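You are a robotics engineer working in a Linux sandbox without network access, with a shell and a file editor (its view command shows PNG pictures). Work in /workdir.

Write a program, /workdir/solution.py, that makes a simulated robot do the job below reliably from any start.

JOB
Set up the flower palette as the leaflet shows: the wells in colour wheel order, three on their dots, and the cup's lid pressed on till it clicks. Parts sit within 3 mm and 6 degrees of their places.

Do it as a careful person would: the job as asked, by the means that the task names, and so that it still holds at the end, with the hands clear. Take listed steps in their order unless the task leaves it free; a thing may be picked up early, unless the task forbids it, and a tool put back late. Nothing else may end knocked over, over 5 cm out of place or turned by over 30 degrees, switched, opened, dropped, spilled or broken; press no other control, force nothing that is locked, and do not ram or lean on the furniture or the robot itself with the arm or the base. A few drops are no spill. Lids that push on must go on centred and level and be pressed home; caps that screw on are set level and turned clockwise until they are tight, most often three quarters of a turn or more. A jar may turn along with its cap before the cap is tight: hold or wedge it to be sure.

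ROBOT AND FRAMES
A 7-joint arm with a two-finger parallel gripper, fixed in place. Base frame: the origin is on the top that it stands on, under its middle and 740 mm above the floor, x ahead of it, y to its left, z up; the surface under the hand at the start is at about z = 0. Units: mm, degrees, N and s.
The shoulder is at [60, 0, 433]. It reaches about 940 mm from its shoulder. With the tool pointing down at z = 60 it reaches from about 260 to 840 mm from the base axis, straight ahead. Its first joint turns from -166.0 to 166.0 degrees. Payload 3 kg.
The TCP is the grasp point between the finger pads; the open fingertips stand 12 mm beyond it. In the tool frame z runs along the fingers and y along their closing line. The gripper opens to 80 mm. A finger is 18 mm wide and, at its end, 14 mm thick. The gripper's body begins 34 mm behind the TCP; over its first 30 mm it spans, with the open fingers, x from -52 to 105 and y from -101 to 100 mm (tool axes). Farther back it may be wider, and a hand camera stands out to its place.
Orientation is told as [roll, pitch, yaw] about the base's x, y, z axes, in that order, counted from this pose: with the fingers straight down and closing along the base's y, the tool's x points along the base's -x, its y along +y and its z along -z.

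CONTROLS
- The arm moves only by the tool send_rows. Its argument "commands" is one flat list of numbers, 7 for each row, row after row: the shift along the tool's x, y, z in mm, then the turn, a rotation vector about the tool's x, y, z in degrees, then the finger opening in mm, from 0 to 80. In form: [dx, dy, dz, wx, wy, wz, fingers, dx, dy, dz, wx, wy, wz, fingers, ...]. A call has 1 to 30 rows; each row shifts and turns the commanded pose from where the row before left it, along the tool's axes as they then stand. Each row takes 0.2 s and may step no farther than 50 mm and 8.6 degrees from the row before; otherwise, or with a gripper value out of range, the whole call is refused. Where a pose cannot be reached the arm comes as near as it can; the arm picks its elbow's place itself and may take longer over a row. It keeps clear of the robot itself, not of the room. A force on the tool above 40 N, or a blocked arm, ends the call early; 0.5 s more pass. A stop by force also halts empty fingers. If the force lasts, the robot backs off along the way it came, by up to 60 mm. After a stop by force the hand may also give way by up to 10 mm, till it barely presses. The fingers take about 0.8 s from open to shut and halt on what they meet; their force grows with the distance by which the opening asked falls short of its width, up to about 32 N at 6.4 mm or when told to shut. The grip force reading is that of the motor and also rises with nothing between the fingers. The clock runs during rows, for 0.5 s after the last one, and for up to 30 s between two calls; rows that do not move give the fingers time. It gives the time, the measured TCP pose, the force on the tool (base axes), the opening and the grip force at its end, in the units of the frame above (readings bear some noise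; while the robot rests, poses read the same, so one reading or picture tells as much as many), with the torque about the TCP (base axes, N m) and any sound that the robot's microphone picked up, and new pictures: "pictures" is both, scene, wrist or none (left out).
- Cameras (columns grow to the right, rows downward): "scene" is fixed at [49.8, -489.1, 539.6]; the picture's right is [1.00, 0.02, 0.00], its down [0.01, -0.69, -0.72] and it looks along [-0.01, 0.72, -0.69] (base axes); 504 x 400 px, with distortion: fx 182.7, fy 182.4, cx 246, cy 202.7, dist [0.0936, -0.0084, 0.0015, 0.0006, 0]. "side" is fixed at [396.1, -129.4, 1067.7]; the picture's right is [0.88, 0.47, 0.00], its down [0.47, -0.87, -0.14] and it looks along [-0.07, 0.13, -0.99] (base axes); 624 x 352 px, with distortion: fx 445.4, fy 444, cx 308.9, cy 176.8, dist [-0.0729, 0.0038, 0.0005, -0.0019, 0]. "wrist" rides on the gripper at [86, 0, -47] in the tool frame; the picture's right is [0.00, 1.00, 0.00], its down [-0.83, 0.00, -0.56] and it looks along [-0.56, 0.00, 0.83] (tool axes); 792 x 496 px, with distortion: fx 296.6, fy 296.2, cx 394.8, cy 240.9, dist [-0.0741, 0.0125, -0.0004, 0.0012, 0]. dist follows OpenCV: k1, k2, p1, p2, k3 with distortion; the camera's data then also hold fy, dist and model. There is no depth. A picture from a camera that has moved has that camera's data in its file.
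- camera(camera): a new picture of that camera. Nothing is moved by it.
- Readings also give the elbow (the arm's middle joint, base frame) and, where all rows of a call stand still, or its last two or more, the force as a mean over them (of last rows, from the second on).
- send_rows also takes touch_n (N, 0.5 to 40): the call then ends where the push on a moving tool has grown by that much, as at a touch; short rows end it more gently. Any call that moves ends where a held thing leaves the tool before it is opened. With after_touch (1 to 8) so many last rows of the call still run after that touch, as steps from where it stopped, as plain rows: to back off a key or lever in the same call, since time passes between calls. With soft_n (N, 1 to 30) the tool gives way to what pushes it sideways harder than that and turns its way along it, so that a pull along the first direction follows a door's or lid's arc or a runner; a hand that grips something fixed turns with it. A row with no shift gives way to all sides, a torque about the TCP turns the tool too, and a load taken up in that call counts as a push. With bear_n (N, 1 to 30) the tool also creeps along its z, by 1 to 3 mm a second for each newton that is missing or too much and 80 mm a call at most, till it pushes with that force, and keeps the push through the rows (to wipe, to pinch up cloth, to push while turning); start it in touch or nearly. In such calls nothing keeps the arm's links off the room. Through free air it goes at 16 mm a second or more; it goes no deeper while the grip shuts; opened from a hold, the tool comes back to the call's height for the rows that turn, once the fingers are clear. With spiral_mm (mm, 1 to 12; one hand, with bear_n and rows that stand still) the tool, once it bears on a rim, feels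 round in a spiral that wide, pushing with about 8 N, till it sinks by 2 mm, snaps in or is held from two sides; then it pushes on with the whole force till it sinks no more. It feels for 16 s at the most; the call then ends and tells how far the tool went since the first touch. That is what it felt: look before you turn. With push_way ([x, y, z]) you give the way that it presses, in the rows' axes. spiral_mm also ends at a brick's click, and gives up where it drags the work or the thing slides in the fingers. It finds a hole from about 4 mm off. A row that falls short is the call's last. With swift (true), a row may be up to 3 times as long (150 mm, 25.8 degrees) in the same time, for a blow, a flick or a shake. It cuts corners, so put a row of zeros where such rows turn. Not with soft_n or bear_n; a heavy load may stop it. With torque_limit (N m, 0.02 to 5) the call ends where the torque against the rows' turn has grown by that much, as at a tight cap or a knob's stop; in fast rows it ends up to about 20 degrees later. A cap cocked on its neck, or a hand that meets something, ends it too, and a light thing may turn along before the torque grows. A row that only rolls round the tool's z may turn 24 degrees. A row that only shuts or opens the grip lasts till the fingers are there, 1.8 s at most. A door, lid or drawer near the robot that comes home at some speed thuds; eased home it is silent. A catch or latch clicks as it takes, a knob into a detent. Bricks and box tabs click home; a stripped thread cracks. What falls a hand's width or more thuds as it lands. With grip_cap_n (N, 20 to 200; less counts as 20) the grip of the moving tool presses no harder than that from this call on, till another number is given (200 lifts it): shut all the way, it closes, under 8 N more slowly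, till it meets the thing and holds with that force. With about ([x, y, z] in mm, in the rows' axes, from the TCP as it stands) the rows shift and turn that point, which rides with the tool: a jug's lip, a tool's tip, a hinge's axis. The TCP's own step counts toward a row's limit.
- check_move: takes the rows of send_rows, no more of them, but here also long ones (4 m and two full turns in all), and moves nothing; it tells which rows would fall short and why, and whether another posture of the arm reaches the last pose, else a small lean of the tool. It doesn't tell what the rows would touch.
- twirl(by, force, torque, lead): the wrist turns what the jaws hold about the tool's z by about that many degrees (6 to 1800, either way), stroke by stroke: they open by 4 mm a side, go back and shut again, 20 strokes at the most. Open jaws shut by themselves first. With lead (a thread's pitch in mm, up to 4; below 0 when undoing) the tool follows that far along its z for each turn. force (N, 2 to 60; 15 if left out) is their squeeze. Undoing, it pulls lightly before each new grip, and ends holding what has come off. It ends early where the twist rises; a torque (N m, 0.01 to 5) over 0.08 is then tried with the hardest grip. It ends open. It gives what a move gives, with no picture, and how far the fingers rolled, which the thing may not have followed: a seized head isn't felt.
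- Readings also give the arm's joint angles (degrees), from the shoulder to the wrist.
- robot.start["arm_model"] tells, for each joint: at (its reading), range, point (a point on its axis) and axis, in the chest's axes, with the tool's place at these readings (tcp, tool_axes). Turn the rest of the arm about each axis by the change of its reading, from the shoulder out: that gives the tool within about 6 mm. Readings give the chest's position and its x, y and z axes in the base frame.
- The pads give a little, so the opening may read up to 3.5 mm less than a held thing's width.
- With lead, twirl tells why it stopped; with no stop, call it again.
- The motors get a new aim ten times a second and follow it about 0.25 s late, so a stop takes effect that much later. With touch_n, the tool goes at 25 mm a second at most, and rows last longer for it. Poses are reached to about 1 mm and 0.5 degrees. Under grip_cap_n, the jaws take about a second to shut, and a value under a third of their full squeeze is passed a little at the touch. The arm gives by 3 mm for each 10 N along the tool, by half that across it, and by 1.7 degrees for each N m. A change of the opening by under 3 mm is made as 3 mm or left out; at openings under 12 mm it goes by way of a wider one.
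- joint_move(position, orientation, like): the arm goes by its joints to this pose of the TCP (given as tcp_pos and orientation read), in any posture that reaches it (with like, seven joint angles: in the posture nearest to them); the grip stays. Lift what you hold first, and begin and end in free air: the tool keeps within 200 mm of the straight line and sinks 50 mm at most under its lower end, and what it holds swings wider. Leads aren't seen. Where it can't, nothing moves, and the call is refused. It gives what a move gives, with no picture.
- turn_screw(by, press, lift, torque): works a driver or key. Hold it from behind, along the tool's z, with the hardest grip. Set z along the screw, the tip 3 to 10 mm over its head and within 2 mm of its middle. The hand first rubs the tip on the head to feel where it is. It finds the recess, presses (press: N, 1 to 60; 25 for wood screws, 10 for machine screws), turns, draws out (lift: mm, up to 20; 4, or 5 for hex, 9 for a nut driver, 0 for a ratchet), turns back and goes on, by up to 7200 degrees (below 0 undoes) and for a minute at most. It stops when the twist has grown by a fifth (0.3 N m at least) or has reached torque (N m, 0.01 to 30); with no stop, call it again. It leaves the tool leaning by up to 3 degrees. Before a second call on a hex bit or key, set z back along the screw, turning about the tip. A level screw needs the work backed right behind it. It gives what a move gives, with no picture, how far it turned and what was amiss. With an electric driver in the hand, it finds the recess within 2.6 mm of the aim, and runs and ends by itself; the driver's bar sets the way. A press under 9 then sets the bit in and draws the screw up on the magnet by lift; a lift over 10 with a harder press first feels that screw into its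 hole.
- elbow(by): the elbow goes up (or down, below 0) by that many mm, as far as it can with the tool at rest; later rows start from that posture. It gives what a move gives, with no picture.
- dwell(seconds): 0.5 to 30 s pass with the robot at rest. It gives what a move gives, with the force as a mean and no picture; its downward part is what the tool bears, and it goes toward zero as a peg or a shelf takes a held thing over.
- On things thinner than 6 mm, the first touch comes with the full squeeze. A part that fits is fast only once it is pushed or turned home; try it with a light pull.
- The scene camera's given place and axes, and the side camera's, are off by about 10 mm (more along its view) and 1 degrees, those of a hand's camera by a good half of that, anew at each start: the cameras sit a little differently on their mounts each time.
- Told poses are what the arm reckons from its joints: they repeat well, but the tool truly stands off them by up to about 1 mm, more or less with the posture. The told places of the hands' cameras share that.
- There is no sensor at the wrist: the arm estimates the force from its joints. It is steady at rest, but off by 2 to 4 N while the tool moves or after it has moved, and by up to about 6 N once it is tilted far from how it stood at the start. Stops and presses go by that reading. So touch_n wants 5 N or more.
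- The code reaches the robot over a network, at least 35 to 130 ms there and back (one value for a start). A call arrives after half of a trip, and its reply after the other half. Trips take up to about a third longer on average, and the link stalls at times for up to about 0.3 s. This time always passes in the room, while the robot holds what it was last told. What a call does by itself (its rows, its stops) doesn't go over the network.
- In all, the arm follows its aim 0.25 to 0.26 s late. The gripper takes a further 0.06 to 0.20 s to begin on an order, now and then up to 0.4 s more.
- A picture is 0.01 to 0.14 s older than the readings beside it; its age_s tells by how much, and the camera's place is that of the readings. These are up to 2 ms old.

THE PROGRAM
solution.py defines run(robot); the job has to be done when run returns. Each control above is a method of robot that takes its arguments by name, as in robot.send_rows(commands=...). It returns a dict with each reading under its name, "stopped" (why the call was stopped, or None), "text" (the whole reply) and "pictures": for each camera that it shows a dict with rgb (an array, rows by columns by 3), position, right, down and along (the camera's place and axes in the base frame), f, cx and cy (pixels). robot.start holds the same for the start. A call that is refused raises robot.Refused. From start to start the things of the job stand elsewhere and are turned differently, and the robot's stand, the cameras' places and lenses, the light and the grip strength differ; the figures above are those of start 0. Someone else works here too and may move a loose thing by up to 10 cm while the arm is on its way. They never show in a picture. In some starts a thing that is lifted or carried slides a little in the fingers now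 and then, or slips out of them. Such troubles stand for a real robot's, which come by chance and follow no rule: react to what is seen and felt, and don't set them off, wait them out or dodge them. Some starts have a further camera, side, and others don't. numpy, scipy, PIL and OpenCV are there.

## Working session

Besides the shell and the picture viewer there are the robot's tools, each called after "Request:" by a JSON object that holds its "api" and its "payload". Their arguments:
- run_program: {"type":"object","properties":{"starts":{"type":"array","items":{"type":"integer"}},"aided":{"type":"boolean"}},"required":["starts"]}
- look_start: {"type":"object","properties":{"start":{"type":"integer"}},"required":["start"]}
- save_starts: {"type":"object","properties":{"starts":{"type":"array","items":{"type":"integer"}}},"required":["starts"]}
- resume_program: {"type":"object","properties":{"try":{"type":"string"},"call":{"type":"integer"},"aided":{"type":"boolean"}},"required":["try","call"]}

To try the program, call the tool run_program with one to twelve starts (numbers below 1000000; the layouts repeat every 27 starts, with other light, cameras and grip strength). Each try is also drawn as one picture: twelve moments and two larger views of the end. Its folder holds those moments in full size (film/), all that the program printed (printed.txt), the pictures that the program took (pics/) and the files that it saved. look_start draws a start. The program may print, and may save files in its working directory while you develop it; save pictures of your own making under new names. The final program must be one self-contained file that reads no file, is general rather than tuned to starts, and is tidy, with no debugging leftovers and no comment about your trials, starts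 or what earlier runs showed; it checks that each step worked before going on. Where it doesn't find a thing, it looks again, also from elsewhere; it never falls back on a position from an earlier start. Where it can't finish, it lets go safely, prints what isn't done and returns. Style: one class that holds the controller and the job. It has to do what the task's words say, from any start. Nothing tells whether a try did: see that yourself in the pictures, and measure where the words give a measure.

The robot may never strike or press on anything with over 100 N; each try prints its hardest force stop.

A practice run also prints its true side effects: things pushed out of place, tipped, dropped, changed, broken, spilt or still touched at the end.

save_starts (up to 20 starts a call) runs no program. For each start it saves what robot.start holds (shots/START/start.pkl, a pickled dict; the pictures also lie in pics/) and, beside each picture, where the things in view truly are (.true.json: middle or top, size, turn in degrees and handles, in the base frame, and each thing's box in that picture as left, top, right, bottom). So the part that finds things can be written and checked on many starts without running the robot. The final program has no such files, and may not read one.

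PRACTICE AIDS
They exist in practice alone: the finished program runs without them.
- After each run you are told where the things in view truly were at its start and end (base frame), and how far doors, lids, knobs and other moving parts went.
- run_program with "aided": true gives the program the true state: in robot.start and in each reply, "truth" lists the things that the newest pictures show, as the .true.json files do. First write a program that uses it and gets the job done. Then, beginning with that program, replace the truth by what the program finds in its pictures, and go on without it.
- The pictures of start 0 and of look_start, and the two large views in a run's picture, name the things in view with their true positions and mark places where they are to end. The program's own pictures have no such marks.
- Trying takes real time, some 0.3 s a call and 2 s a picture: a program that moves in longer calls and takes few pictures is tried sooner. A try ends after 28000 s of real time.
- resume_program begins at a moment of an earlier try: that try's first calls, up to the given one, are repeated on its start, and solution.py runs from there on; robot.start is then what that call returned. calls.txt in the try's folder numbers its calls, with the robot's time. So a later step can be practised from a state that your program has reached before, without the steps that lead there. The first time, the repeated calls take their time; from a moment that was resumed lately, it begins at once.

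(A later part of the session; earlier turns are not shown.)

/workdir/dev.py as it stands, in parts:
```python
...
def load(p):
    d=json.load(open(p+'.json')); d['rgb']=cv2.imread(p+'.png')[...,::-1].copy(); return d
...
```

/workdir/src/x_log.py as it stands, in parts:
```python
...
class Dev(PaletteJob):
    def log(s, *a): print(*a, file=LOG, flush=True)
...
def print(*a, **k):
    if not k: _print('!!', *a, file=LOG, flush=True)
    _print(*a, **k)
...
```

```bash
cd /workdir; grep -E "PLAN|INSERT|HOME|!!|REFUS|spiral|heard" runs/013_start8/log.txt | cut -c1-220; cat lay.py | head -40; cat dev.py
```

```text
PLAN dish [-2.4 0.0 28.9 0.0 -20.0 0.0] cost 155  0.5s
INSERT dish [-0.1 -0.0 0.7 -0.0 0.0 0.0]
HOME dish True [0.2 0.1 0.9 -179.3 0.6 -0.2]
PLAN yellow [8.5 -0.0 18.5 180.0 0.0 0.0] cost 112  0.2s
!! yellow: the arm can't get there
INSERT yellow [0.3 0.2 1.5 -0.0 0.0 0.0]
PLAN yellow [8.5 -0.0 18.5 180.0 0.0 0.0] cost 75  0.2s
!! yellow: the arm can't get there
INSERT yellow [-0.1 -0.4 1.2 0.0 0.0 0.0]
PLAN yellow [8.5 -0.0 18.5 180.0 0.0 0.0] cost 76  0.2s
INSERT yellow [-0.4 0.0 1.1 -0.0 0.0 0.0]
HOME yellow True [0.7 0.3 0.3 0.5 -0.2 0.2]
PLAN amber [8.5 -0.0 18.5 180.0 0.0 0.0] cost 159  0.2s
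!! amber: the arm can't get there
INSERT amber [-0.5 0.2 0.3 0.0 0.0 0.0]
PLAN amber [8.5 -0.0 18.5 180.0 0.0 0.0] cost 70  0.2s
INSERT amber [-0.2 -0.1 1.0 0.0 0.0 0.0]
HOME amber True [-0.6 -0.6 1.0 -0.3 0.2 -0.4]
PLAN orange [8.5 0.0 18.5 0.0 0.0 0.0] cost 171  0.1s
INSERT orange [-0.2 -0.4 -0.1 -0.0 0.0 0.0]
HOME orange True [1.1 0.1 0.7 0.2 0.1 -0.0]
PLAN red [10.0 -0.0 20.1 180.0 -12.0 0.0] cost 239  0.2s
!! red: the way to its place has changed
INSERT red [-1.1 0.2 1.1 0.0 0.0 0.0]
PLAN red [10.0 -0.0 20.1 180.0 -12.0 0.0] cost 151  0.3s
INSERT red [0.4 0.0 1.4 -0.0 0.0 0.0]
HOME red True [-0.4 -0.1 1.0 -0.2 -0.1 -0.3]
PLAN rose [6.6 0.0 20.5 180.0 16.0 0.0] cost 310  0.2s
INSERT rose [-1.0 -0.1 0.8 0.0 0.0 0.0]
HOME rose True [-0.6 -0.0 0.8 0.0 0.2 -0.6]
PLAN plum [7.3 0.0 19.9 180.0 10.0 0.0] cost 252  0.2s
INSERT plum [-1.0 0.6 2.4 0.0 0.0 0.0]
HOME plum True [0.5 0.1 0.2 -0.2 0.0 0.1]
PLAN violet [4.5 0.0 21.5 0.0 -35.0 0.0] cost 387  0.2s
  336 s t431.0 [211.3 32.1 42.6] F [1 -1 1] w31.5 q [115 90 -52 158 101 101 -44] {'bear_n': 6, 'spiral_mm': 3}  ["out of reach, approached as far as the arm can: row 1, 2, 3 (row 1: the arm would meet the robot's body; s
INSERT violet [0.3 -0.3 4.0 -0.0 0.0 0.0]
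HOME violet True [-0.7 -0.4 0.7 -1.3 0.2 0.0]
PLAN ultramarine [6.6 0.0 20.5 180.0 16.0 0.0] cost 415  0.2s
  369 s t478.7 [227.4 80.3 34.9] F [-0 -2 1] w31.5 q [-20 45 10 152 -130 1 -28] {'bear_n': 6, 'spiral_mm': 3} stopped in row 3: it sank and bears again, or is held from two sides;  ['stopped in row 3: it sank and bears a
INSERT ultramarine [-1.5 -1.4 0.1 -0.0 0.0 0.0]
HOME ultramarine True [-0.3 0.2 0.5 1.1 -0.3 -0.8]
PLAN sky blue [8.5 -0.0 18.5 180.0 0.0 0.0] cost 239  0.2s
385 joint_move REFUSED [292 175 80] [20 28 1 152 -106 1 64] it found no way there; nothing moved
387 joint_move REFUSED [280 145 83] [7 27 8 155 -115 4 40] it found no way there; nothing moved
388 joint_move REFUSED [280 146 83] [17 28 0 153 -121 1 49] it found no way there; nothing moved
390 joint_move REFUSED [276 136 83] [29 29 -5 148 -150 -4 76] it found no way there; nothing moved
!! sky blue: the arm can't get there
INSERT sky blue [-0.1 -0.0 0.8 0.0 0.0 0.0]
PLAN sky blue [8.5 -0.0 18.5 180.0 0.0 0.0] cost 230  0.2s
415 joint_move REFUSED [287 165 81] [64 28 -9 154 108 4 -143] it found no way there; nothing moved
417 joint_move REFUSED [277 140 83] [67 28 -14 156 115 6 -164] it found no way there; nothing moved
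420 joint_move REFUSED [277 140 83] [59 28 -7 155 119 3 -170] it found no way there; nothing moved
422 joint_move REFUSED [272 128 84] [-67 -43 131 162 111 33 -152] it found no way there; nothing moved
!! sky blue: the arm can't get there
INSERT sky blue [-0.4 -0.4 0.4 0.0 0.0 0.0]
PLAN sky blue [8.5 0.0 18.5 0.0 0.0 0.0] cost 264  0.3s
446 joint_move REFUSED [343 27 82] [26 28 -4 153 108 2 -8] it found no way there; nothing moved
448 joint_move REFUSED [321 63 83] [52 28 -18 156 110 9 -2] it found no way there; nothing moved
INSERT sky blue [-0.7 0.1 2.9 -0.0 0.0 0.0]
HOME sky blue True [0.0 -0.3 0.7 0.2 0.1 -0.4]
PLAN teal [11.3 -0.0 21.1 180.0 -24.0 0.0] cost 247  0.3s
!! teal: the arm can't get there
INSERT teal [0.2 -0.4 1.1 -0.0 0.0 0.0]
PLAN teal [11.3 -0.0 21.1 180.0 -24.0 0.0] cost 148  0.2s
INSERT teal [0.3 0.2 1.5 -0.0 0.0 0.0]
HOME teal True [-0.2 0.5 0.9 -0.2 -0.2 1.1]
PLAN green [3.2 -1.5 21.4 155.0 -30.0 0.0] cost 243 via 0.6s
!! green: it was not where it had been
PLAN green [3.2 -1.5 21.4 155.0 -30.0 0.0] cost 240 via 0.6s
!! green: it was not where it had been
PLAN green [3.2 -1.5 21.4 155.0 -30.0 0.0] cost 240 via 0.5s
!! green: it was not where it had been
PLAN green [3.2 -1.5 21.4 155.0 -30.0 0.0] cost 239 via 0.6s
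!! green: it was not where it had been
PLAN green [3.2 -1.5 21.4 155.0 -30.0 0.0] cost 240 via 0.6s
!! green: it was not where it had been
PLAN green [3.2 -1.5 21.4 155.0 -30.0 0.0] cost 238 via 0.6s
!! green: it was not where it had been
PLAN green [3.2 -1.5 21.4 155.0 -30.0 0.0] cost 233 via 0.6s
!! green: it was not where it had been
PLAN green [3.2 -1.5 21.4 155.0 -30.0 0.0] cost 238 via 0.6s
!! green: it was not where it had been
PLAN lime [8.5 -0.0 18.5 180.0 0.0 0.0] cost 117  0.2s
INSERT lime [0.4 0.2 1.0 0.0 0.0 0.0]
HOME lime True [-0.2 0.0 0.8 0.8 -0.1 0.2]
PLAN cup [-2.4 0.0 42.4 0.0 -20.0 0.0] cost 153  0.6s
INSERT cup [0.1 0.1 0.9 0.0 0.0 0.0]
HOME cup True [0.6 -0.0 1.9 -0.4 -0.1 -0.1]
PLAN lid [-2.4 0.0 26.4 0.0 -20.0 0.0] cost 164  0.5s
INSERT lid [-0.0 -0.4 0.1 -0.0 0.0 0.0]
HOME lid True [1.2 -0.3 -1.1 0.1 -1.9 -0.2]
!! not done: ['green']
!! t 811.7 calls 652
import json,glob,numpy as np,pickle
def truth(n):
    T={}
    for f in glob.glob(f'shots/{n}/pics/*.true.json'):
        d=json.load(open(f))
        for t in (d if isinstance(d,list) else d.get('things',d)):
            T[t['name']]=t
    return T
if __name__=='__main__':
    pass
    for n in range(40):
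        T=truth(n); s=pickle.load(open(f'shots/{n}/start.pkl','rb'))
        f=lambda k:(tuple(int(x) for x in T[k]['centre'][:2])+(int(T[k].get('turn',T[k].get('yaw',0))),)) if k in T else None
        print(n,'side' in s['pictures'],'pal',f('palette base'),'teal',f('teal well'),'amb',f('amber well'),'vio',f('violet well'),'dish',f('round mixing dish'),'cup',f('dipper cup'),'tcp',np.round(s['tcp_pos']).astype(int).tolist())
import json,glob,pickle,time,sys
exec(''.join(open(f).read() for f in sorted(glob.glob('src/[a-d]_[hmvj]*.py'))))
def load(p):
    d=json.load(open(p+'.json')); d['rgb']=cv2.imread(p+'.png')[...,::-1].copy(); return d
def job(n=8):
    class R: start=pickle.load(open(f'shots/{n}/start.pkl','rb'))
    return PaletteJob(R)
def at(j,p,width=80):
    """view of a saved picture; sets the job's hand pose from the camera's"""
    v=j.view(load(p)); c=np.eye(4); c[:3,:3]=np.array([[0,1,0],[-.8290,0,-.5592],[-.5592,0,.8290]]).T; c[:3,3]=86,0,-47
    h=v.told@np.linalg.inv(c)@np.diag([1,-1,-1,1.])
    j.reply=dict(j.reply,tcp_pos=h[:3,3],orientation=Rotation.from_matrix((h@pose(yaw=180))[:3,:3]).as_euler('xyz',degrees=True),grip_width=width); return v
def draw(j,view,kind,T,size=(600,480),covers=None):
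    e=j.edges[kind]; eye=j.eye(view)[:3,3]; te=placed(np.linalg.inv(T),eye)-e[:,0]; e=e[((te*e[:,2]).sum(1)>0)!=((te*e[:,3]).sum(1)>0)]
    P=placed(T,np.linspace(e[:,0],e[:,1],5,axis=1)[:,[1,3]])
    if covers: P=P[~j.hidden(eye,P.mean(1),covers,1.5)]
    px=j.project(view,P); lo=np.clip(px.reshape(-1,2).min(0)-15,0,(700,400)).astype(int); hi=np.maximum((px.reshape(-1,2).max(0)+15).astype(int),lo+30)
    im=np.exp(view.log[lo[1]:hi[1],lo[0]:hi[0]])-12; Z=min(size[0]/im.shape[1],size[1]/im.shape[0]); im=cv2.resize(np.clip(im*230/np.percentile(im,99),0,255).astype(np.uint8),None,fx=Z,fy=Z,interpolation=cv2.INTER_CUBIC)
    for p in px: cv2.line(im,*[tuple((((q-lo+.5)*Z-.5)*16).astype(int)) for q in p],(255,0,255),1,cv2.LINE_AA,4)
    out=np.zeros((size[1],size[0],3),np.uint8); out[:im.shape[0],:im.shape[1]]=im[:size[1],:size[0]]; return out
def sheet(ims,cols,name='m1'):
    ims=ims+[ims[0]*0]*(-len(ims)%cols); cv2.imwrite(f'pics/{name}.png',np.vstack([np.hstack(ims[i:i+cols]) for i in range(0,len(ims),cols)])[...,::-1])
```

```bash
cd /workdir; grep -E "grip \[|match (yellow|amber|orange|red|rose|plum|violet|ultramarine|sky blue|teal|lime)" runs/013_start8/log.txt | awk '{$1=$1};1' | sed -n 14,90p | cut -c1-120
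```

```text
match yellow q0.55 d [-0.2 -0.0 0.6 0.4 -0.7 0.3] err [0.2 0.7 0.5 -0.3]
grip [8.9 0.1 17.7 179.6 -0.7 0.3]
match yellow q0.44 d [-0.1 -0.3 -0.3 0.3 -0.2 0.0] err [0.1 0.8 0.8 0.1]
grip [9.0 0.3 18.0 179.3 -1.0 0.3]
match yellow q0.52 d [0.4 0.1 0.2 -0.7 -0.5 0.4] err [-0.3 0.8 0.9 -0.2]
grip [8.8 0.5 17.7 -179.9 -1.5 0.7]
match yellow q0.68 d [-0.0 0.1 -1.2 0.6 0.1 0.2] err [-0.2 0.5 -0.1 -0.2]
match yellow q0.61 d [0.1 0.2 0.2 -0.0 0.0 0.3] err [-0.0 0.7 0.1 -0.2]
match yellow q0.52 d [-0.2 -0.1 0.6 -0.3 -0.7 0.3] err [-0.5 0.6 0.4 -0.5]
grip [8.9 0.3 17.8 -179.7 -0.7 0.3]
match yellow q0.53 d [0.6 -0.1 -0.7 0.1 -0.2 0.2] err [1.2 0.1 0.1 -0.5]
grip [8.3 0.4 18.5 -179.8 -0.9 0.5]
match yellow q0.55 d [-0.8 0.0 0.5 -0.4 0.1 -0.0] err [0.9 0.1 0.4 -0.9]
grip [9.1 0.4 18.0 -179.4 -0.8 0.4]
match yellow q0.73 d [0.5 0.3 -1.1 0.5 -0.2 0.2] err [1.2 1.1 -0.4 0.0]
match amber q0.77 d [0.8 2.1 2.0 0.4 0.0 0.5] err [2.0 0.3 -0.4 -0.2]
match amber q0.60 d [0.6 0.1 0.3 0.0 -0.2 0.6] err [2.7 0.2 -0.1 -0.2]
match amber q0.53 d [0.1 -0.3 1.3 -0.3 -1.3 0.2] err [2.1 -0.6 0.5 -0.6]
grip [8.8 0.4 17.0 -179.7 -1.3 0.2]
match amber q0.51 d [0.0 0.7 -0.0 0.2 1.2 0.0] err [1.8 -0.6 1.6 0.3]
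grip [8.4 -0.3 17.3 -179.9 -0.1 0.3]
match amber q0.49 d [0.0 0.1 -0.8 0.4 -0.9 -0.0] err [1.5 -0.8 -0.1 0.3]
grip [8.6 -0.5 17.9 179.7 -1.0 0.2]
match amber q0.73 d [-0.3 -0.0 -0.3 -0.3 -0.1 0.1] err [1.5 -0.1 -0.1 0.5]
match amber q0.63 d [-0.3 -0.2 0.0 -0.1 0.2 -0.0] err [1.2 0.0 -0.1 0.3]
match amber q0.56 d [-0.1 0.4 0.6 0.2 -0.1 0.0] err [1.5 0.4 0.7 0.6]
grip [8.6 -0.4 17.9 179.8 -0.1 0.0]
match amber q0.57 d [1.3 -0.1 -0.9 0.5 -1.2 0.2] err [2.0 0.3 0.5 1.1]
grip [7.7 -0.3 18.6 179.2 -1.3 0.2]
match amber q0.57 d [-0.6 0.1 0.6 -0.2 0.5 -0.1] err [0.9 0.8 0.9 0.3]
grip [8.2 -0.4 18.0 179.5 -0.9 0.2]
match amber q0.76 d [-0.5 -0.1 -0.3 0.2 0.2 -0.4] err [0.6 1.1 0.4 0.6]
match orange q0.65 d [1.7 0.6 0.5 -0.3 0.3 -0.3] err [-0.5 1.5 -0.1 -0.1]
match orange q0.58 d [-0.4 0.3 0.2 0.3 0.5 -0.2] err [-0.2 1.8 0.1 0.2]
match orange q0.51 d [-1.4 1.0 -0.2 -0.2 1.6 0.2] err [0.7 3.4 -0.5 -0.1]
grip [9.4 -0.9 18.9 0.2 -1.6 -0.2]
match orange q0.73 d [0.9 -0.5 0.9 0.2 -1.1 -0.1] err [0.6 2.0 1.0 -0.2]
grip [8.9 -0.5 17.9 0.0 -0.5 -0.1]
match orange q0.69 d [0.3 -0.1 -0.4 0.0 -0.1 -0.0] err [0.6 1.9 0.8 -0.2]
grip [8.6 -0.5 18.2 -0.0 -0.4 -0.1]
match orange q0.77 d [0.9 0.1 0.5 -0.0 0.1 -0.0] err [0.8 0.8 0.4 -0.2]
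match red q0.76 d [0.0 -1.2 -0.8 0.3 -0.2 -0.4] err [0.8 1.0 -0.8 0.4]
match red q0.69 d [-0.0 0.1 0.6 -0.1 -0.4 -0.1] err [0.8 1.1 -0.2 0.3]
match red q0.61 d [-0.5 0.2 1.1 -0.5 0.5 0.4] err [0.0 1.1 0.9 0.2]
grip [10.2 0.0 19.1 -179.6 -11.5 0.4]
match red q0.59 d [-0.5 0.4 0.3 -0.2 -0.6 -0.0] err [0.9 0.3 1.5 -0.4]
grip [11.0 -0.3 18.7 -179.5 -12.1 0.4]
match red q0.51 d [0.7 -0.3 -0.4 0.3 0.1 -0.0] err [0.8 -0.2 0.5 0.1]
grip [10.2 -0.1 19.1 -179.7 -11.9 0.3]
match red q0.52 d [-0.5 0.3 0.5 0.1 -0.1 -0.0] err [1.3 0.2 1.5 0.2]
grip [10.7 -0.4 18.5 -179.8 -12.0 0.3]
match red q0.74 d [0.5 -0.0 -1.4 -0.2 0.0 -0.1] err [1.3 0.1 -0.2 -0.0]
match red q0.65 d [-0.1 -0.2 0.3 -0.0 -0.0 -0.0] err [1.1 0.1 0.1 -0.0]
match red q0.57 d [0.2 0.5 0.6 0.1 0.0 0.3] err [1.1 0.1 0.8 0.1]
grip [9.8 -0.4 19.5 179.8 -12.0 0.3]
match red q0.61 d [-0.2 0.0 -0.2 0.0 -0.6 0.1] err [1.3 0.4 0.9 0.7]
grip [10.2 -0.4 19.6 179.8 -12.5 0.4]
match red q0.65 d [-0.1 0.0 0.3 -0.0 0.3 0.1] err [1.4 0.8 1.2 0.6]
grip [10.1 -0.4 19.4 179.8 -12.2 0.5]
match red q0.79 d [0.3 0.1 -0.6 -0.1 -0.1 -0.3] err [0.5 -0.1 0.1 0.5]
match rose q0.64 d [0.3 -0.5 -1.1 -0.2 -0.0 0.5] err [0.5 1.1 -0.3 -0.0]
match rose q0.57 d [0.2 0.1 -0.1 0.0 -0.0 0.0] err [0.7 1.2 -0.4 -0.0]
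match rose q0.46 d [0.4 -0.1 0.6 0.1 -0.2 0.1] err [1.0 1.1 0.2 0.0]
grip [6.3 0.2 19.9 179.9 15.8 0.1]
match rose q0.58 d [-1.0 0.9 -0.3 -0.1 0.3 0.2] err [0.1 -0.2 -0.3 -0.1]
grip [7.1 -0.7 20.2 -179.9 16.1 0.3]
match rose q0.58 d [-0.1 -0.2 0.1 0.0 -0.1 0.0] err [0.2 0.0 0.0 0.5]
grip [7.2 -0.5 20.1 -179.9 16.1 0.3]
match rose q0.72 d [-1.6 -0.3 0.3 0.1 0.2 -0.6] err [0.6 1.3 0.0 0.5]
match plum q0.76 d [-0.2 -1.2 -0.5 -0.9 0.1 0.4] err [0.5 1.2 -0.5 -0.0]
match plum q0.62 d [-0.2 -0.3 0.5 -0.3 -0.0 0.3] err [0.3 1.0 0.0 -0.4]
match plum q0.50 d [0.6 -0.3 -0.7 0.5 -0.8 0.1] err [0.5 1.1 -0.1 0.1]
grip [7.0 0.3 20.4 179.5 9.2 0.1]
match plum q0.59 d [-0.7 0.6 0.3 0.0 0.7 -0.3] err [0.6 0.3 0.4 0.6]
grip [7.5 -0.4 20.3 179.4 9.9 -0.3]
match plum q0.56 d [0.2 -0.0 -0.0 0.1 -0.1 -0.1] err [0.2 -0.1 0.7 0.8]
grip [7.4 -0.5 20.3 179.2 9.7 -0.4]
```

```bash
cd /workdir; tail -42 runs/013_start8/log.txt | cut -c1-230; grep -n -i -E "heard|snap" runs/013_start8/calls.txt | head; grep -n "336" runs/013_start8/log.txt | head -3 | cut -c1-700; cat runs/013_start8/printed.txt | tail -5
```

```text
    match cup q0.80 d [0.3 0.1 0.9 -0.0 -0.1 -0.1] err [-0.2 0.7 1.4 -0.0]
HOME cup True [0.6 -0.0 1.9 -0.4 -0.1 -0.1]
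PLAN lid [-2.4 0.0 26.4 0.0 -20.0 0.0] cost 164  0.5s
  629 s t780.7 [313.8 25.6 121.0] F [0 -1 -0] w33.6 q [7 12 -1 166 7 23 1]   
  630 j t783.9 [347.2 -396.4 80.2] F [-1 -3 1] w33.6 q [-50 38 -4 120 7 42 0]   
  632 s t785.4 [347.2 -396.5 80.3] F [-1 -3 1] w33.6 q [-50 38 -4 120 7 42 0] {'pictures': 'wrist'}  
    match lid q0.76 d [2.3 -0.5 2.7 -0.0 0.6 -0.0] err [0.9 0.5 0.1 -0.0]
  633 s t786.6 [346.5 -395.0 54.8] F [-0 -2 1] w33.6 q [-50 42 -4 119 7 39 0]   
  634 s t787.4 [346.4 -394.8 55.0] F [-0 -2 1] w33.6 q [-50 42 -4 119 7 39 0] {'pictures': 'wrist'}  
    match lid q0.67 d [0.1 -0.2 -0.1 -0.0 0.9 -0.2] err [1.1 0.7 -0.0 -0.0]
  635 s t788.2 [346.4 -394.8 55.0] F [-0 -2 1] w33.6 q [-50 42 -4 119 7 39 0]   
  636 s t790.2 [346.1 -394.5 30.0] F [-1 -2 2] w33.6 q [-50 45 -4 118 8 37 -0] {'touch_n': 7}  
  637 s t791.3 [346.1 -394.4 30.0] F [-0 -2 2] w15.7 q [-50 45 -4 118 8 37 -0]   
  638 s t792.1 [346.1 -394.4 30.0] F [-0 -2 2] w15.7 q [-50 45 -4 118 8 37 -0] {'pictures': 'wrist'}  
    match lid q0.61 d [-1.7 -0.3 -1.8 0.0 1.6 0.2] err [1.9 -0.7 -2.1 -0.0]
    grip [-1.5 0.4 28.1 0.1 -21.6 -0.2]
  639 s t793.9 [345.5 -394.0 83.5] F [-0 -2 0] w15.7 q [-50 37 -4 121 7 42 0]   
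  640 j t795.8 [398.1 -151.3 111.6] F [-1 -1 1] w15.7 q [-21 23 -3 145 7 34 1]   
  641 j t797.5 [313.4 25.4 140.2] F [2 -2 1] w15.7 q [8 7 -2 166 7 28 2]   
  643 s t798.3 [313.6 25.0 140.0] F [2 -2 1] w15.7 q [7 7 -2 166 7 28 2] {'pictures': 'wrist'}  
    match lid q0.60 d [-0.2 0.5 0.3 0.0 -0.3 0.2] err [2.4 -0.2 -0.8 -0.0]
    grip [-1.1 -0.1 27.8 0.2 -21.2 -0.5]
    match cup q0.75 d [-0.1 0.1 1.1 0.0 0.0 -0.0] err [-0.2 0.6 2.5 -0.0]
  644 s t799.5 [312.4 25.2 112.4] F [1 -2 -0] w15.7 q [7 14 -1 165 10 22 -1]   
  645 s t800.3 [312.5 25.2 112.6] F [1 -2 -0] w15.7 q [7 14 -1 165 10 22 -1] {'pictures': 'wrist'}  
    match lid q0.61 d [-0.1 0.1 0.0 0.0 0.0 0.2] err [1.6 0.1 -1.2 -0.0]
    grip [-1.0 -0.1 27.8 0.2 -21.3 -0.6]
    match cup q0.00 d [0.0 0.0 0.0 0.0 0.0 0.0] err [-0.2 0.6 2.5 -0.0]
    goal [312.8 25.6 87.3]
  646 s t801.7 [312.5 25.2 112.5] F [1 -2 -0] w15.7 q [7 14 -1 165 10 22 -1]   
  647 s t803.1 [313.4 25.8 98.0] F [-0 -1 0] w16.8 q [6 18 0 164 11 20 -2] {'touch_n': 7}  
  648 s t805.3 [312.9 26.0 87.4] F [1 -2 1] w16.8 q [6 20 1 163 11 18 -2] {'touch_n': 6} stopped in row 8: the force on the tool changed by as much as was aske 
INSERT lid [-0.0 -0.4 0.1 -0.0 0.0 0.0]
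  649 s t808.1 [313.8 26.4 85.1] F [2 -3 5] w16.6 q [6 21 1 163 11 17 -2] {'touch_n': 29} stopped in row 11: the force on the tool changed by as much as was ask 
  650 s t809.2 [312.4 25.8 85.2] F [0 -3 1] w35.7 q [6 21 1 163 11 17 -2]   
  651 s t811.0 [312.6 25.7 140.2] F [1 -1 0] w35.7 q [7 7 -2 166 8 28 1]   
  652 s t811.7 [312.8 25.7 140.1] F [1 -1 0] w35.7 q [7 7 -2 166 8 28 1] {'pictures': 'wrist'}  
    match palette q0.65 d [0.2 -0.0 -0.1 -0.0 -0.1 0.2] err [1.2 0.5 -0.7 -0.4]
    match lid q0.62 d [1.9 0.4 1.0 -0.0 -1.9 -0.2] err [1.0 0.9 0.3 -0.0]
HOME lid True [1.2 -0.3 -1.1 0.1 -1.9 -0.2]
!! not done: ['green']
!! t 811.7 calls 652
509:  336 s t431.0 [211.3 32.1 42.6] F [1 -1 1] w31.5 q [115 90 -52 158 101 101 -44] {'bear_n': 6, 'spiral_mm': 3}  ["out of reach, approached as far as the arm can: row 1, 2, 3 (row 1: the arm would meet the robot's body; short by 0.0 mm and 0.0 degrees)"]
green: it was not where it had been
green: it was not where it had been
green: it was not where it had been
not done: ['green']
t 811.7 calls 652
```

```bash
cd /workdir; grep -rn -i -h -B3 -A3 "snap" runs/*/printed.txt runs/*/log.txt 2>/dev/null | cut -c1-250 | head -40; tail -3 runs/013_start8/calls.txt
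```

```text
52-GO [ 344. -393.  110.] t 74.5 [343.3, -392.6, 109.9] [-0.1, 0.0, 0.2] F [-0.6, -0.8, -1.5] w 15.7 20.7 q [-8, 39, -38, 133, 58, 27, -95] 
53-GO [295.  25. 110.] t 77.3 [296.4, 25.3, 111.1] [-0.1, 0.0, -0.2] F [-0.3, -1.9, 0.1] w 15.7 20.7 q [28, 20, -3, 161, 117, 1, -91] 
54-GO [295.  25.  93.] t 78.2 [295.5, 24.8, 92.6] [0.0, -0.1, -0.2] F [-1.6, -2.1, -1.0] w 16.5 21.0 q [34, 25, -9, 158, 124, 4, -98] 
55:GO [295.  25.  70.] t 79.7 [295.3, 24.5, 77.2] [0.1, 0.0, 0.2] F [-1.1, -0.5, -0.3] w 17.0 21.4 q [37, 29, -12, 156, 128, 7, -101] ['heard: snap', "stopped in row 1: the force on the tool changed by as much as was asked; the commanded pose now lie
56-RAW [0, 0, 1, 0, 0, 0, 0] t 80.9 [295.4, 24.7, 76.7] [0.1, 0.0, 0.2] F [-1.4, -0.3, 1.2] w 17.0 21.3 q [37, 29, -12, 156, 128, 7, -102] ['mean force: [-1.29, -0.24, 1.56]']
57-RAW [0, 0, 1, 0, 0, 0, 0] t 82.1 [295.4, 24.7, 76.7] [0.0, -0.1, 0.2] F [-1.4, -0.2, 3.9] w 17.0 20.7 q [37, 29, -12, 156, 128, 7, -102] ['mean force: [-1.45, -0.12, 4.11]']
58-RAW [0, 0, 1, 0, 0, 0, 0] t 83.2 [295.4, 24.7, 76.7] [0.0, -0.1, 0.2] F [-1.4, 0.0, 7.3] w 17.0 21.2 q [37, 29, -12, 156, 128, 7, -102] ['mean force: [-1.48, -0.01, 7.41]']
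640 809.2 s send_rows
641 811.0 s send_rows
642 811.7 s send_rows
```

```bash
cd /workdir; python3 -c "
import pickle
S=pickle.load(open('runs/013_start8/states.pkl','rb'))
for s in S[-5:]:
    print(s['n'],s['caller'],[ (k,s['truth'][k]) for k in ('dipper lid','dipper cup')])
print(S[-1]['truth']['round mixing dish'])
"; grep -l snap runs/*/printed.txt; sed -n 1,200p explore.py | grep -n -i heard
```

```text
634 take [('dipper lid', {'name': 'dipper lid', 'centre': [344.0, -393.0, 17.0], 'size': [47.0, 46.0, 25.0], 'yaw': 76.0, 'tilt': 0, 'foot_top_z': [4.0, 29.0]}), ('dipper cup', {'name': 'dipper cup', 'centre': [312.0, 25.0, 41.0], 'size': [44.0, 44.0, 46.0], 'yaw': 133.0, 'tilt': 0, 'foot_top_z': [18.0, 64.0]})]
638 take [('dipper lid', {'name': 'dipper lid', 'centre': [344.0, -393.0, 17.0], 'size': [47.0, 46.0, 25.0], 'yaw': 75.0, 'tilt': 0, 'foot_top_z': [4.0, 29.0]}), ('dipper cup', {'name': 'dipper cup', 'centre': [312.0, 25.0, 41.0], 'size': [44.0, 44.0, 46.0], 'yaw': 133.0, 'tilt': 0, 'foot_top_z': [18.0, 64.0]})]
643 put [('dipper lid', {'name': 'dipper lid', 'centre': [310.0, 25.0, 127.0], 'size': [47.0, 46.0, 25.0], 'yaw': 133.0, 'tilt': 2, 'foot_top_z': [113.0, 140.0]}), ('dipper cup', {'name': 'dipper cup', 'centre': [312.0, 25.0, 41.0], 'size': [44.0, 44.0, 46.0], 'yaw': 133.0, 'tilt': 0, 'foot_top_z': [18.0, 64.0]})]
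645 put [('dipper lid', {'name': 'dipper lid', 'centre': [310.0, 25.0, 99.0], 'size': [47.0, 46.0, 25.0], 'yaw': 133.0, 'tilt': 1, 'foot_top_z': [86.0, 112.0]}), ('dipper cup', {'name': 'dipper cup', 'centre': [312.0, 25.0, 41.0], 'size': [44.0, 44.0, 46.0], 'yaw': 133.0, 'tilt': 0, 'foot_top_z': [18.0, 64.0]})]
652 install [('dipper lid', {'name': 'dipper lid', 'centre': [310.0, 25.0, 73.0], 'size': [47.0, 46.0, 25.0], 'yaw': 129.0, 'tilt': 5, 'foot_top_z': [58.0, 88.0]}), ('dipper cup', {'name': 'dipper cup', 'centre': [310.0, 25.0, 41.0], 'size': [44.0, 44.0, 46.0], 'yaw': 132.0, 'tilt': 0, 'foot_top_z': [18.0, 64.0]})]
{'name': 'round mixing dish', 'centre': [310.0, 25.0, 27.0], 'size': [104.0, 104.0, 26.0], 'yaw': 133.0, 'tilt': 0, 'foot_top_z': [14.0, 40.0]}
runs/006_start8/printed.txt
```

```bash
cd /workdir; sed -n 40,75p runs/006_start8/printed.txt | cut -c1-420; ls runs/006_start8 runs/006_start8/pics | head -50; tail -30 runs/006_start8/solution.py
```

```text
GO [ 263. -372.   44.] t 54.5 [262.0, -373.2, 44.3] [-0.3, 0.0, 0.1] F [-0.4, -0.1, 0.0] w 63.5 0.2 q [-45, 38, -6, 139, 54, 5, -104] 
RAW [0, 0, 0, 0, 0, 0, 30] t 55.7 [262.1, -373.1, 44.3] [-0.2, 0.0, 0.1] F [-0.7, 0.0, 0.0] w 43.5 21.0 q [-45, 39, -6, 139, 54, 5, -104] ['mean force: [-0.48, -0.03, 0.08]']
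GO [ 263. -372.  110.] t 56.6 [262.4, -371.8, 109.8] [0.3, 0.2, 0.0] F [-0.1, -0.9, -1.0] w 43.5 20.7 q [-33, 27, -20, 145, 44, 13, -94] 
GO [295.  25. 110.] t 59.6 [295.7, 25.4, 108.7] [-0.2, 0.0, 0.0] F [-1.4, -2.1, 0.6] w 43.5 21.1 q [13, 22, 6, 155, 140, -4, -121] 
GO [295.  25.  88.] t 60.4 [295.4, 24.7, 88.2] [-0.3, -0.1, 0.0] F [-0.6, -1.6, -1.2] w 43.5 21.1 q [18, 27, 0, 153, 144, -1, -125] 
GO [295.  25.  50.] t 62.7 [294.9, 24.9, 53.4] [0.2, -0.2, 0.0] F [0.0, -1.0, -0.9] w 43.4 20.7 q [26, 34, -6, 150, 144, 6, -122] ["stopped in row 1: the force on the tool changed by as much as was asked; the commanded pose now lies on the row's line, as far along as the tool got"]
RAW [0, 0, 0, 0, 0, 0, 64] t 63.7 [294.8, 24.9, 53.3] [0.2, -0.2, 0.0] F [0.1, -1.1, -0.5] w 64.3 0.0 q [26, 34, -6, 150, 144, 6, -122] ['mean force: [-0.01, -1.1, -0.48]']
GO [295.  25. 110.] t 64.6 [295.3, 24.4, 110.5] [0.3, 0.2, 0.0] F [-0.3, -1.0, -0.6] w 64.3 0.0 q [12, 22, 8, 156, 134, -4, -115] 
GO [ 344. -393.  110.] t 68.9 [343.8, -391.0, 111.7] [-0.1, 0.0, -0.1] F [-1.2, -1.7, 0.4] w 40.3 0.0 q [-8, 38, -39, 133, 58, 27, -94] 
GO [ 344. -393.   50.] t 70.6 [344.2, -394.1, 50.2] [-0.1, 0.0, -0.1] F [-0.6, -1.5, -0.9] w 40.3 0.1 q [-14, 48, -31, 127, 67, 24, -101] 
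GO [ 344. -393.   27.] t 72.1 [344.3, -392.8, 27.2] [-0.1, 0.0, -0.1] F [-0.9, -1.1, 1.8] w 40.3 0.3 q [-16, 51, -28, 124, 70, 23, -103] 
RAW [0, 0, 0, 0, 0, 0, 0] t 73.3 [344.3, -392.8, 27.2] [-0.1, 0.0, 0.2] F [-0.7, -0.5, 0.3] w 15.7 20.9 q [-16, 51, -28, 124, 70, 23, -103] ['mean force: [-0.7, -0.54, 0.58]']
GO [ 344. -393.  110.] t 74.5 [343.3, -392.6, 109.9] [-0.1, 0.0, 0.2] F [-0.6, -0.8, -1.5] w 15.7 20.7 q [-8, 39, -38, 133, 58, 27, -95] 
GO [295.  25. 110.] t 77.3 [296.4, 25.3, 111.1] [-0.1, 0.0, -0.2] F [-0.3, -1.9, 0.1] w 15.7 20.7 q [28, 20, -3, 161, 117, 1, -91] 
GO [295.  25.  93.] t 78.2 [295.5, 24.8, 92.6] [0.0, -0.1, -0.2] F [-1.6, -2.1, -1.0] w 16.5 21.0 q [34, 25, -9, 158, 124, 4, -98] 
GO [295.  25.  70.] t 79.7 [295.3, 24.5, 77.2] [0.1, 0.0, 0.2] F [-1.1, -0.5, -0.3] w 17.0 21.4 q [37, 29, -12, 156, 128, 7, -101] ['heard: snap', "stopped in row 1: the force on the tool changed by as much as was asked; the commanded pose now lies on the row's line, as far along as the tool got"]
RAW [0, 0, 1, 0, 0, 0, 0] t 80.9 [295.4, 24.7, 76.7] [0.1, 0.0, 0.2] F [-1.4, -0.3, 1.2] w 17.0 21.3 q [37, 29, -12, 156, 128, 7, -102] ['mean force: [-1.29, -0.24, 1.56]']
RAW [0, 0, 1, 0, 0, 0, 0] t 82.1 [295.4, 24.7, 76.7] [0.0, -0.1, 0.2] F [-1.4, -0.2, 3.9] w 17.0 20.7 q [37, 29, -12, 156, 128, 7, -102] ['mean force: [-1.45, -0.12, 4.11]']
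RAW [0, 0, 1, 0, 0, 0, 0] t 83.2 [295.4, 24.7, 76.7] [0.0, -0.1, 0.2] F [-1.4, 0.0, 7.3] w 17.0 21.2 q [37, 29, -12, 156, 128, 7, -102] ['mean force: [-1.48, -0.01, 7.41]']
RAW [0, 0, 1, 0, 0, 0, 0] t 84.4 [295.4, 24.7, 76.3] [0.0, -0.1, 0.2] F [-1.5, 0.2, 10.7] w 17.0 21.0 q [37, 29, -12, 156, 128, 7, -102] ['mean force: [-1.61, 0.18, 10.77]']
RAW [0, 0, 1, 0, 0, 0, 0] t 85.5 [295.4, 24.7, 76.3] [0.0, -0.1, 0.2] F [-1.7, 0.3, 14.1] w 17.0 21.2 q [38, 29, -12, 156, 128, 7, -102] ['mean force: [-1.8, 0.38, 14.13]']
RAW [0, 0, 1, 0, 0, 0, 0] t 86.7 [295.4, 24.7, 76.3] [0.0, -0.1, 0.2] F [-1.8, 0.6, 17.4] w 17.0 20.4 q [38, 29, -12, 156, 128, 7, -102] ['mean force: [-1.94, 0.57, 17.35]']
RAW [0, 0, 1, 0, 0, 0, 0] t 87.9 [295.4, 24.7, 76.3] [0.0, -0.1, 0.2] F [-2.1, 0.7, 20.6] w 17.0 21.5 q [38, 29, -12, 156, 128, 7, -102] ['mean force: [-2.14, 0.79, 20.71]']
RAW [0, 0, 1, 0, 0, 0, 0] t 89.0 [295.4, 24.6, 76.3] [0.0, -0.1, 0.2] F [-2.3, 0.9, 23.9] w 17.0 21.2 q [38, 29, -12, 156, 128, 7, -102] ['mean force: [-2.33, 0.97, 23.91]']
RAW [0, 0, 1, 0, 0, 0, 0] t 90.2 [295.4, 24.6, 76.3] [0.0, -0.1, 0.2] F [-2.4, 1.2, 27.1] w 17.0 21.0 q [38, 29, -12, 156, 128, 7, -102] ['mean force: [-2.55, 1.28, 27.28]']
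RAW [0, 0, 1, 0, 0, 0, 0] t 91.3 [295.5, 24.6, 76.3] [0.0, -0.1, 0.2] F [-2.8, 1.5, 30.5] w 17.0 21.0 q [38, 29, -12, 156, 128, 7, -102] ['mean force: [-2.82, 1.58, 30.62]']
RAW [0, 0, -3, 0, 0, 0, 0] t 92.1 [295.5, 24.6, 76.3] [0.0, -0.1, 0.2] F [-2.2, 0.7, 20.4] w 17.0 21.1 q [38, 29, -12, 156, 128, 7, -102] 
RAW [0, 0, 0, 0, 0, 0, 40] t 93.7 [295.4, 24.6, 76.4] [0.1, 0.0, 0.2] F [-0.3, -1.5, 0.4] w 39.8 0.1 q [38, 29, -12, 156, 128, 7, -101] ['mean force: [-0.3, -1.37, 0.8]']
GO [295.  25. 130.] t 94.6 [295.2, 25.2, 124.3] [0.1, -0.1, -0.3] F [-1.4, -0.2, -0.3] w 39.8 0.0 q [25, 16, 1, 164, 108, 0, -81] 
GO [347.8 106.4 130. ] t 96.9 [346.8, 106.1, 129.8] [0.1, 0.1, 57.2] F [-1.6, -1.6, -0.3] w 47.8 0.1 q [38, 14, -4, 165, 52, 1, -75] 
GO [347.8 106.4  45. ] t 98.0 [348.3, 107.1, 44.5] [0.2, 0.1, 57.0] F [-0.8, -1.2, -0.8] w 47.8 0.0 q [1, 40, 28, 155, 57, -21, -89] 
GO [347.8 106.4  27. ] t 99.6 [347.4, 105.5, 31.3] [-0.2, -0.1, 57.1] F [-0.5, -1.5, -0.8] w 47.8 0.1 q [-1, 44, 28, 154, 54, -24, -88] ["stopped in row 1: the force on the tool changed by as much as was asked; the commanded pose now lies on the row's line, as far along as the tool got"]
RAW [0, 0, 0, 0, 0, 0, 30] t 100.9 [347.3, 105.5, 31.3] [-0.2, -0.1, 57.1] F [-0.5, -1.4, -1.5] w 29.9 0.0 q [-1, 44, 28, 154, 54, -24, -88] ['mean force: [-0.49, -1.42, -1.29]']
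GO [352.8 106.4  27. ] t 101.7 [352.8, 104.7, 31.6] [0.0, 0.0, 56.7] F [-4.4, -5.1, 7.1] w 29.4 0.0 q [0, 44, 27, 153, 55, -22, -89] 
GO [357.8 106.4  27. ] t 102.8 [355.9, 103.6, 31.4] [0.0, 0.3, 56.9] F [-0.4, -1.3, -0.5] w 29.9 0.0 q [2, 43, 26, 153, 56, -21, -89] ['stops so far: 1, the hardest at 47 N', 'stopped in row 1: the force on the tool passed its limit at 47 N (the readings are from after the stop); the commanded pose is now the measured one']
GO [362.8 106.4  27. ] t 103.8 [360.1, 102.1, 31.6] [0.1, 0.3, 56.9] F [-1.0, -2.5, 2.2] w 29.9 0.0 q [2, 43, 25, 152, 56, -20, -89] ['stops so far: 2, the hardest at 72 N', 'stopped in row 1: the force on the tool passed its limit at 72 N (the readings are from after the stop); the commanded pose is now the measured one']
runs/006_start8:
calls.txt
film
film.png
log.pkl
pics
printed.txt
solution.py

runs/006_start8/pics:
000_scene.json
000_scene.png
000_side.json
000_side.png
000_wrist.json
000_wrist.png
023_wrist.json
023_wrist.png
025_wrist.json
025_wrist.png
026_wrist.json
026_wrist.png
027_wrist.json
027_wrist.png
030_wrist.json
030_wrist.png
031_wrist.json
031_wrist.png
033_wrist.json
033_wrist.png
034_wrist.json
034_wrist.png
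036_wrist.json
036_wrist.png
037_wrist.json
037_wrist.png
038_wrist.json
038_wrist.png
039_wrist.json
039_wrist.png
040_wrist.json
040_wrist.png
042_wrist.json
042_wrist.png
043_wrist.json
043_wrist.png
045_wrist.json
045_wrist.png
046_wrist.json
046_wrist.png
    a.fing(64); a.go([b[0],b[1],90],[0,0,0],'wrist')
    # yellow well
    w=T['yellow well']; c=np.array(w['centre']); y=w['yaw']+90; u=np.array([np.cos(np.radians(y)),np.sin(np.radians(y)),0]); c=c+4*u
    a.grip=46
    a.go([c[0],c[1],90],[0,0,y],'wrist'); a.go([c[0],c[1],45],[0,0,y],'wrist'); a.go([c[0],c[1],23],[0,0,y],'wrist',touch_n=8)
    a.fing(20,'wrist'); a.go([c[0],c[1],90],[0,0,y],'wrist')
    y=by+90; u=np.array([np.cos(np.radians(y)),np.sin(np.radians(y)),0]); c=b+97*u
    a.go([c[0],c[1],90],[0,0,y],'wrist'); a.go([c[0],c[1],44],[0,0,y],'wrist'); a.go([c[0],c[1],28],[0,0,y],'wrist',touch_n=8)
    a.fing(44); a.go([c[0],c[1],90],[0,0,y],'wrist')
    # cup
    d=np.array(T['dipper cup']['centre']); a.grip=64
    a.go([d[0],d[1],100],[0,0,0],'wrist'); a.go([d[0],d[1],44],[0,0,0],'wrist',touch_n=8); a.fing(30,'wrist')
    a.go([d[0],d[1],110],[0,0,0],'wrist'); a.go([b[0],b[1],110],[0,0,0]); a.go([b[0],b[1],88],[0,0,0],'wrist'); a.go([b[0],b[1],50],[0,0,0],'wrist',touch_n=8)
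    a.fing(64); a.go([b[0],b[1],110],[0,0,0],'wrist')
    d=np.array(T['dipper lid']['centre']); a.grip=40
    a.go([d[0],d[1],110],[0,0,0],'wrist'); a.go([d[0],d[1],50],[0,0,0],'wrist');a.go([d[0],d[1],27],[0,0,0],'wrist',touch_n=8); a.fing(0,'wrist')
    a.go([d[0],d[1],110],[0,0,0],'wrist'); a.go([b[0],b[1],110],[0,0,0]); a.go([b[0],b[1],93],[0,0,0],'wrist'); a.go([b[0],b[1],70],[0,0,0],'wrist',touch_n=6)
    for i in range(12):
        a.raw([[0,0,1,0,0,0,0],[0,0,0,0,0,0,0],[0,0,0,0,0,0,0]])
        if a.last['wrist_force'][2]>28: break
    a.raw([[0,0,-3,0,0,0,0]],'wrist')
    a.fing(40); a.go([b[0],b[1],130],[0,0,0],'both')
    # slide test on the empty seat next to yellow
    y=by+90+60; u=np.array([np.cos(np.radians(y)),np.sin(np.radians(y)),0]); c=b+97*u; a.grip=48
    a.go([c[0],c[1],130],[0,0,y]); a.go([c[0],c[1],45],[0,0,y]);a.go([c[0],c[1],27],[0,0,y],'wrist',touch_n=8); a.fing(30,'wrist')
    for i in range(4):
        a.go([c[0]+5*(i+1),c[1],27],[0,0,y])
    a.fing(48); a.go([c[0]+20,c[1],120],[0,0,y],'both')
    print([(t['name'],t['centre'],t['yaw'],t['tilt'],t['foot_top_z']) for t in a.last['truth']])
    a.save()
```

```bash
cd /workdir; tail -3 runs/006_start8/printed.txt | cut -c1-3000 | grep -o -E "\('dipper [^)]*\)"; python3 -c "
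import pickle
L=pickle.load(open('runs/006_start8/log.pkl','rb'))
print(type(L),len(L))
for i,o in enumerate(L):
    try:
        t=[x for x in o.get('truth') or [] if x['name']=='dipper lid']
        if t and i>40: print(i,o['tcp_pos'],t[0]['centre'],t[0]['tilt'],t[0]['foot_top_z'])
    except Exception as e: print(e);break
"; ls runs/006_start8/pics | tail -22; ls runs/013_start8/pics | tail -12
```

```text
('dipper cup', [296.0, 24.0, 37.0], 77.0, 0, [14.0, 60.0])
('dipper lid', [296.0, 24.0, 66.0], 76.0, 0, [53.0, 78.0])
<class 'list'> 76
41 [295.4, 24.7, 88.2] [344.0, -393.0, 17.0] 0 [4.0, 29.0]
42 [294.9, 24.9, 53.4] [344.0, -393.0, 17.0] 0 [4.0, 29.0]
43 [294.8, 24.9, 53.3] [344.0, -393.0, 17.0] 0 [4.0, 29.0]
44 [295.3, 24.4, 110.5] [344.0, -393.0, 17.0] 0 [4.0, 29.0]
45 [343.8, -391.0, 111.7] [344.0, -393.0, 17.0] 0 [4.0, 29.0]
46 [344.2, -394.1, 50.2] [344.0, -393.0, 17.0] 0 [4.0, 29.0]
47 [344.3, -392.8, 27.2] [344.0, -393.0, 17.0] 0 [4.0, 29.0]
48 [344.3, -392.8, 27.2] [344.0, -394.0, 16.0] 0 [4.0, 29.0]
49 [343.3, -392.6, 109.9] [343.0, -394.0, 99.0] 0 [86.0, 112.0]
50 [296.4, 25.3, 111.1] [297.0, 23.0, 100.0] 0 [88.0, 113.0]
51 [295.5, 24.8, 92.6] [296.0, 23.0, 82.0] 0 [69.0, 94.0]
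52 [295.3, 24.5, 77.2] [296.0, 24.0, 66.0] 0 [54.0, 79.0]
53 [295.4, 24.7, 76.7] [296.0, 24.0, 66.0] 0 [53.0, 78.0]
54 [295.4, 24.7, 76.7] [296.0, 24.0, 66.0] 0 [53.0, 78.0]
55 [295.4, 24.7, 76.7] [296.0, 24.0, 66.0] 0 [53.0, 78.0]
56 [295.4, 24.7, 76.3] [296.0, 24.0, 66.0] 0 [53.0, 78.0]
57 [295.4, 24.7, 76.3] [296.0, 24.0, 66.0] 0 [53.0, 78.0]
58 [295.4, 24.7, 76.3] [296.0, 24.0, 66.0] 0 [53.0, 78.0]
59 [295.4, 24.7, 76.3] [296.0, 24.0, 66.0] 0 [53.0, 78.0]
60 [295.4, 24.6, 76.3] [296.0, 24.0, 66.0] 0 [53.0, 78.0]
61 [295.4, 24.6, 76.3] [296.0, 24.0, 66.0] 0 [53.0, 78.0]
62 [295.5, 24.6, 76.3] [296.0, 24.0, 66.0] 0 [53.0, 78.0]
63 [295.5, 24.6, 76.3] [296.0, 24.0, 66.0] 0 [53.0, 78.0]
64 [295.4, 24.6, 76.4] [296.0, 24.0, 66.0] 0 [53.0, 78.0]
65 [295.2, 25.2, 124.3] [296.0, 24.0, 66.0] 0 [53.0, 78.0]
66 [346.8, 106.1, 129.8] [296.0, 24.0, 66.0] 0 [53.0, 78.0]
67 [348.3, 107.1, 44.5] [296.0, 24.0, 66.0] 0 [53.0, 78.0]
68 [347.4, 105.5, 31.3] [296.0, 24.0, 66.0] 0 [53.0, 78.0]
69 [347.3, 105.5, 31.3] [296.0, 24.0, 66.0] 0 [53.0, 78.0]
70 [352.8, 104.7, 31.6] [296.0, 24.0, 66.0] 0 [53.0, 78.0]
71 [355.9, 103.6, 31.4] [296.0, 24.0, 66.0] 0 [53.0, 78.0]
72 [360.1, 102.1, 31.6] [296.0, 24.0, 66.0] 0 [53.0, 78.0]
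73 [367.0, 106.3, 31.4] [296.0, 24.0, 66.0] 0 [53.0, 78.0]
74 [366.9, 106.1, 31.4] [296.0, 24.0, 66.0] 0 [53.0, 78.0]
75 [365.3, 105.3, 120.3] [296.0, 24.0, 66.0] 0 [53.0, 78.0]
062_wrist.json
062_wrist.png
063_wrist.json
063_wrist.png
066_wrist.json
066_wrist.png
067_wrist.json
067_wrist.png
081_wrist.json
081_wrist.png
083_scene.json
083_scene.png
083_wrist.json
083_wrist.png
086_wrist.json
086_wrist.png
087_wrist.json
087_wrist.png
095_scene.json
095_scene.png
095_wrist.json
095_wrist.png
685_wrist.json
685_wrist.png
688_wrist.json
688_wrist.png
692_wrist.json
692_wrist.png
697_wrist.json
697_wrist.png
699_wrist.json
699_wrist.png
706_wrist.json
706_wrist.png
```

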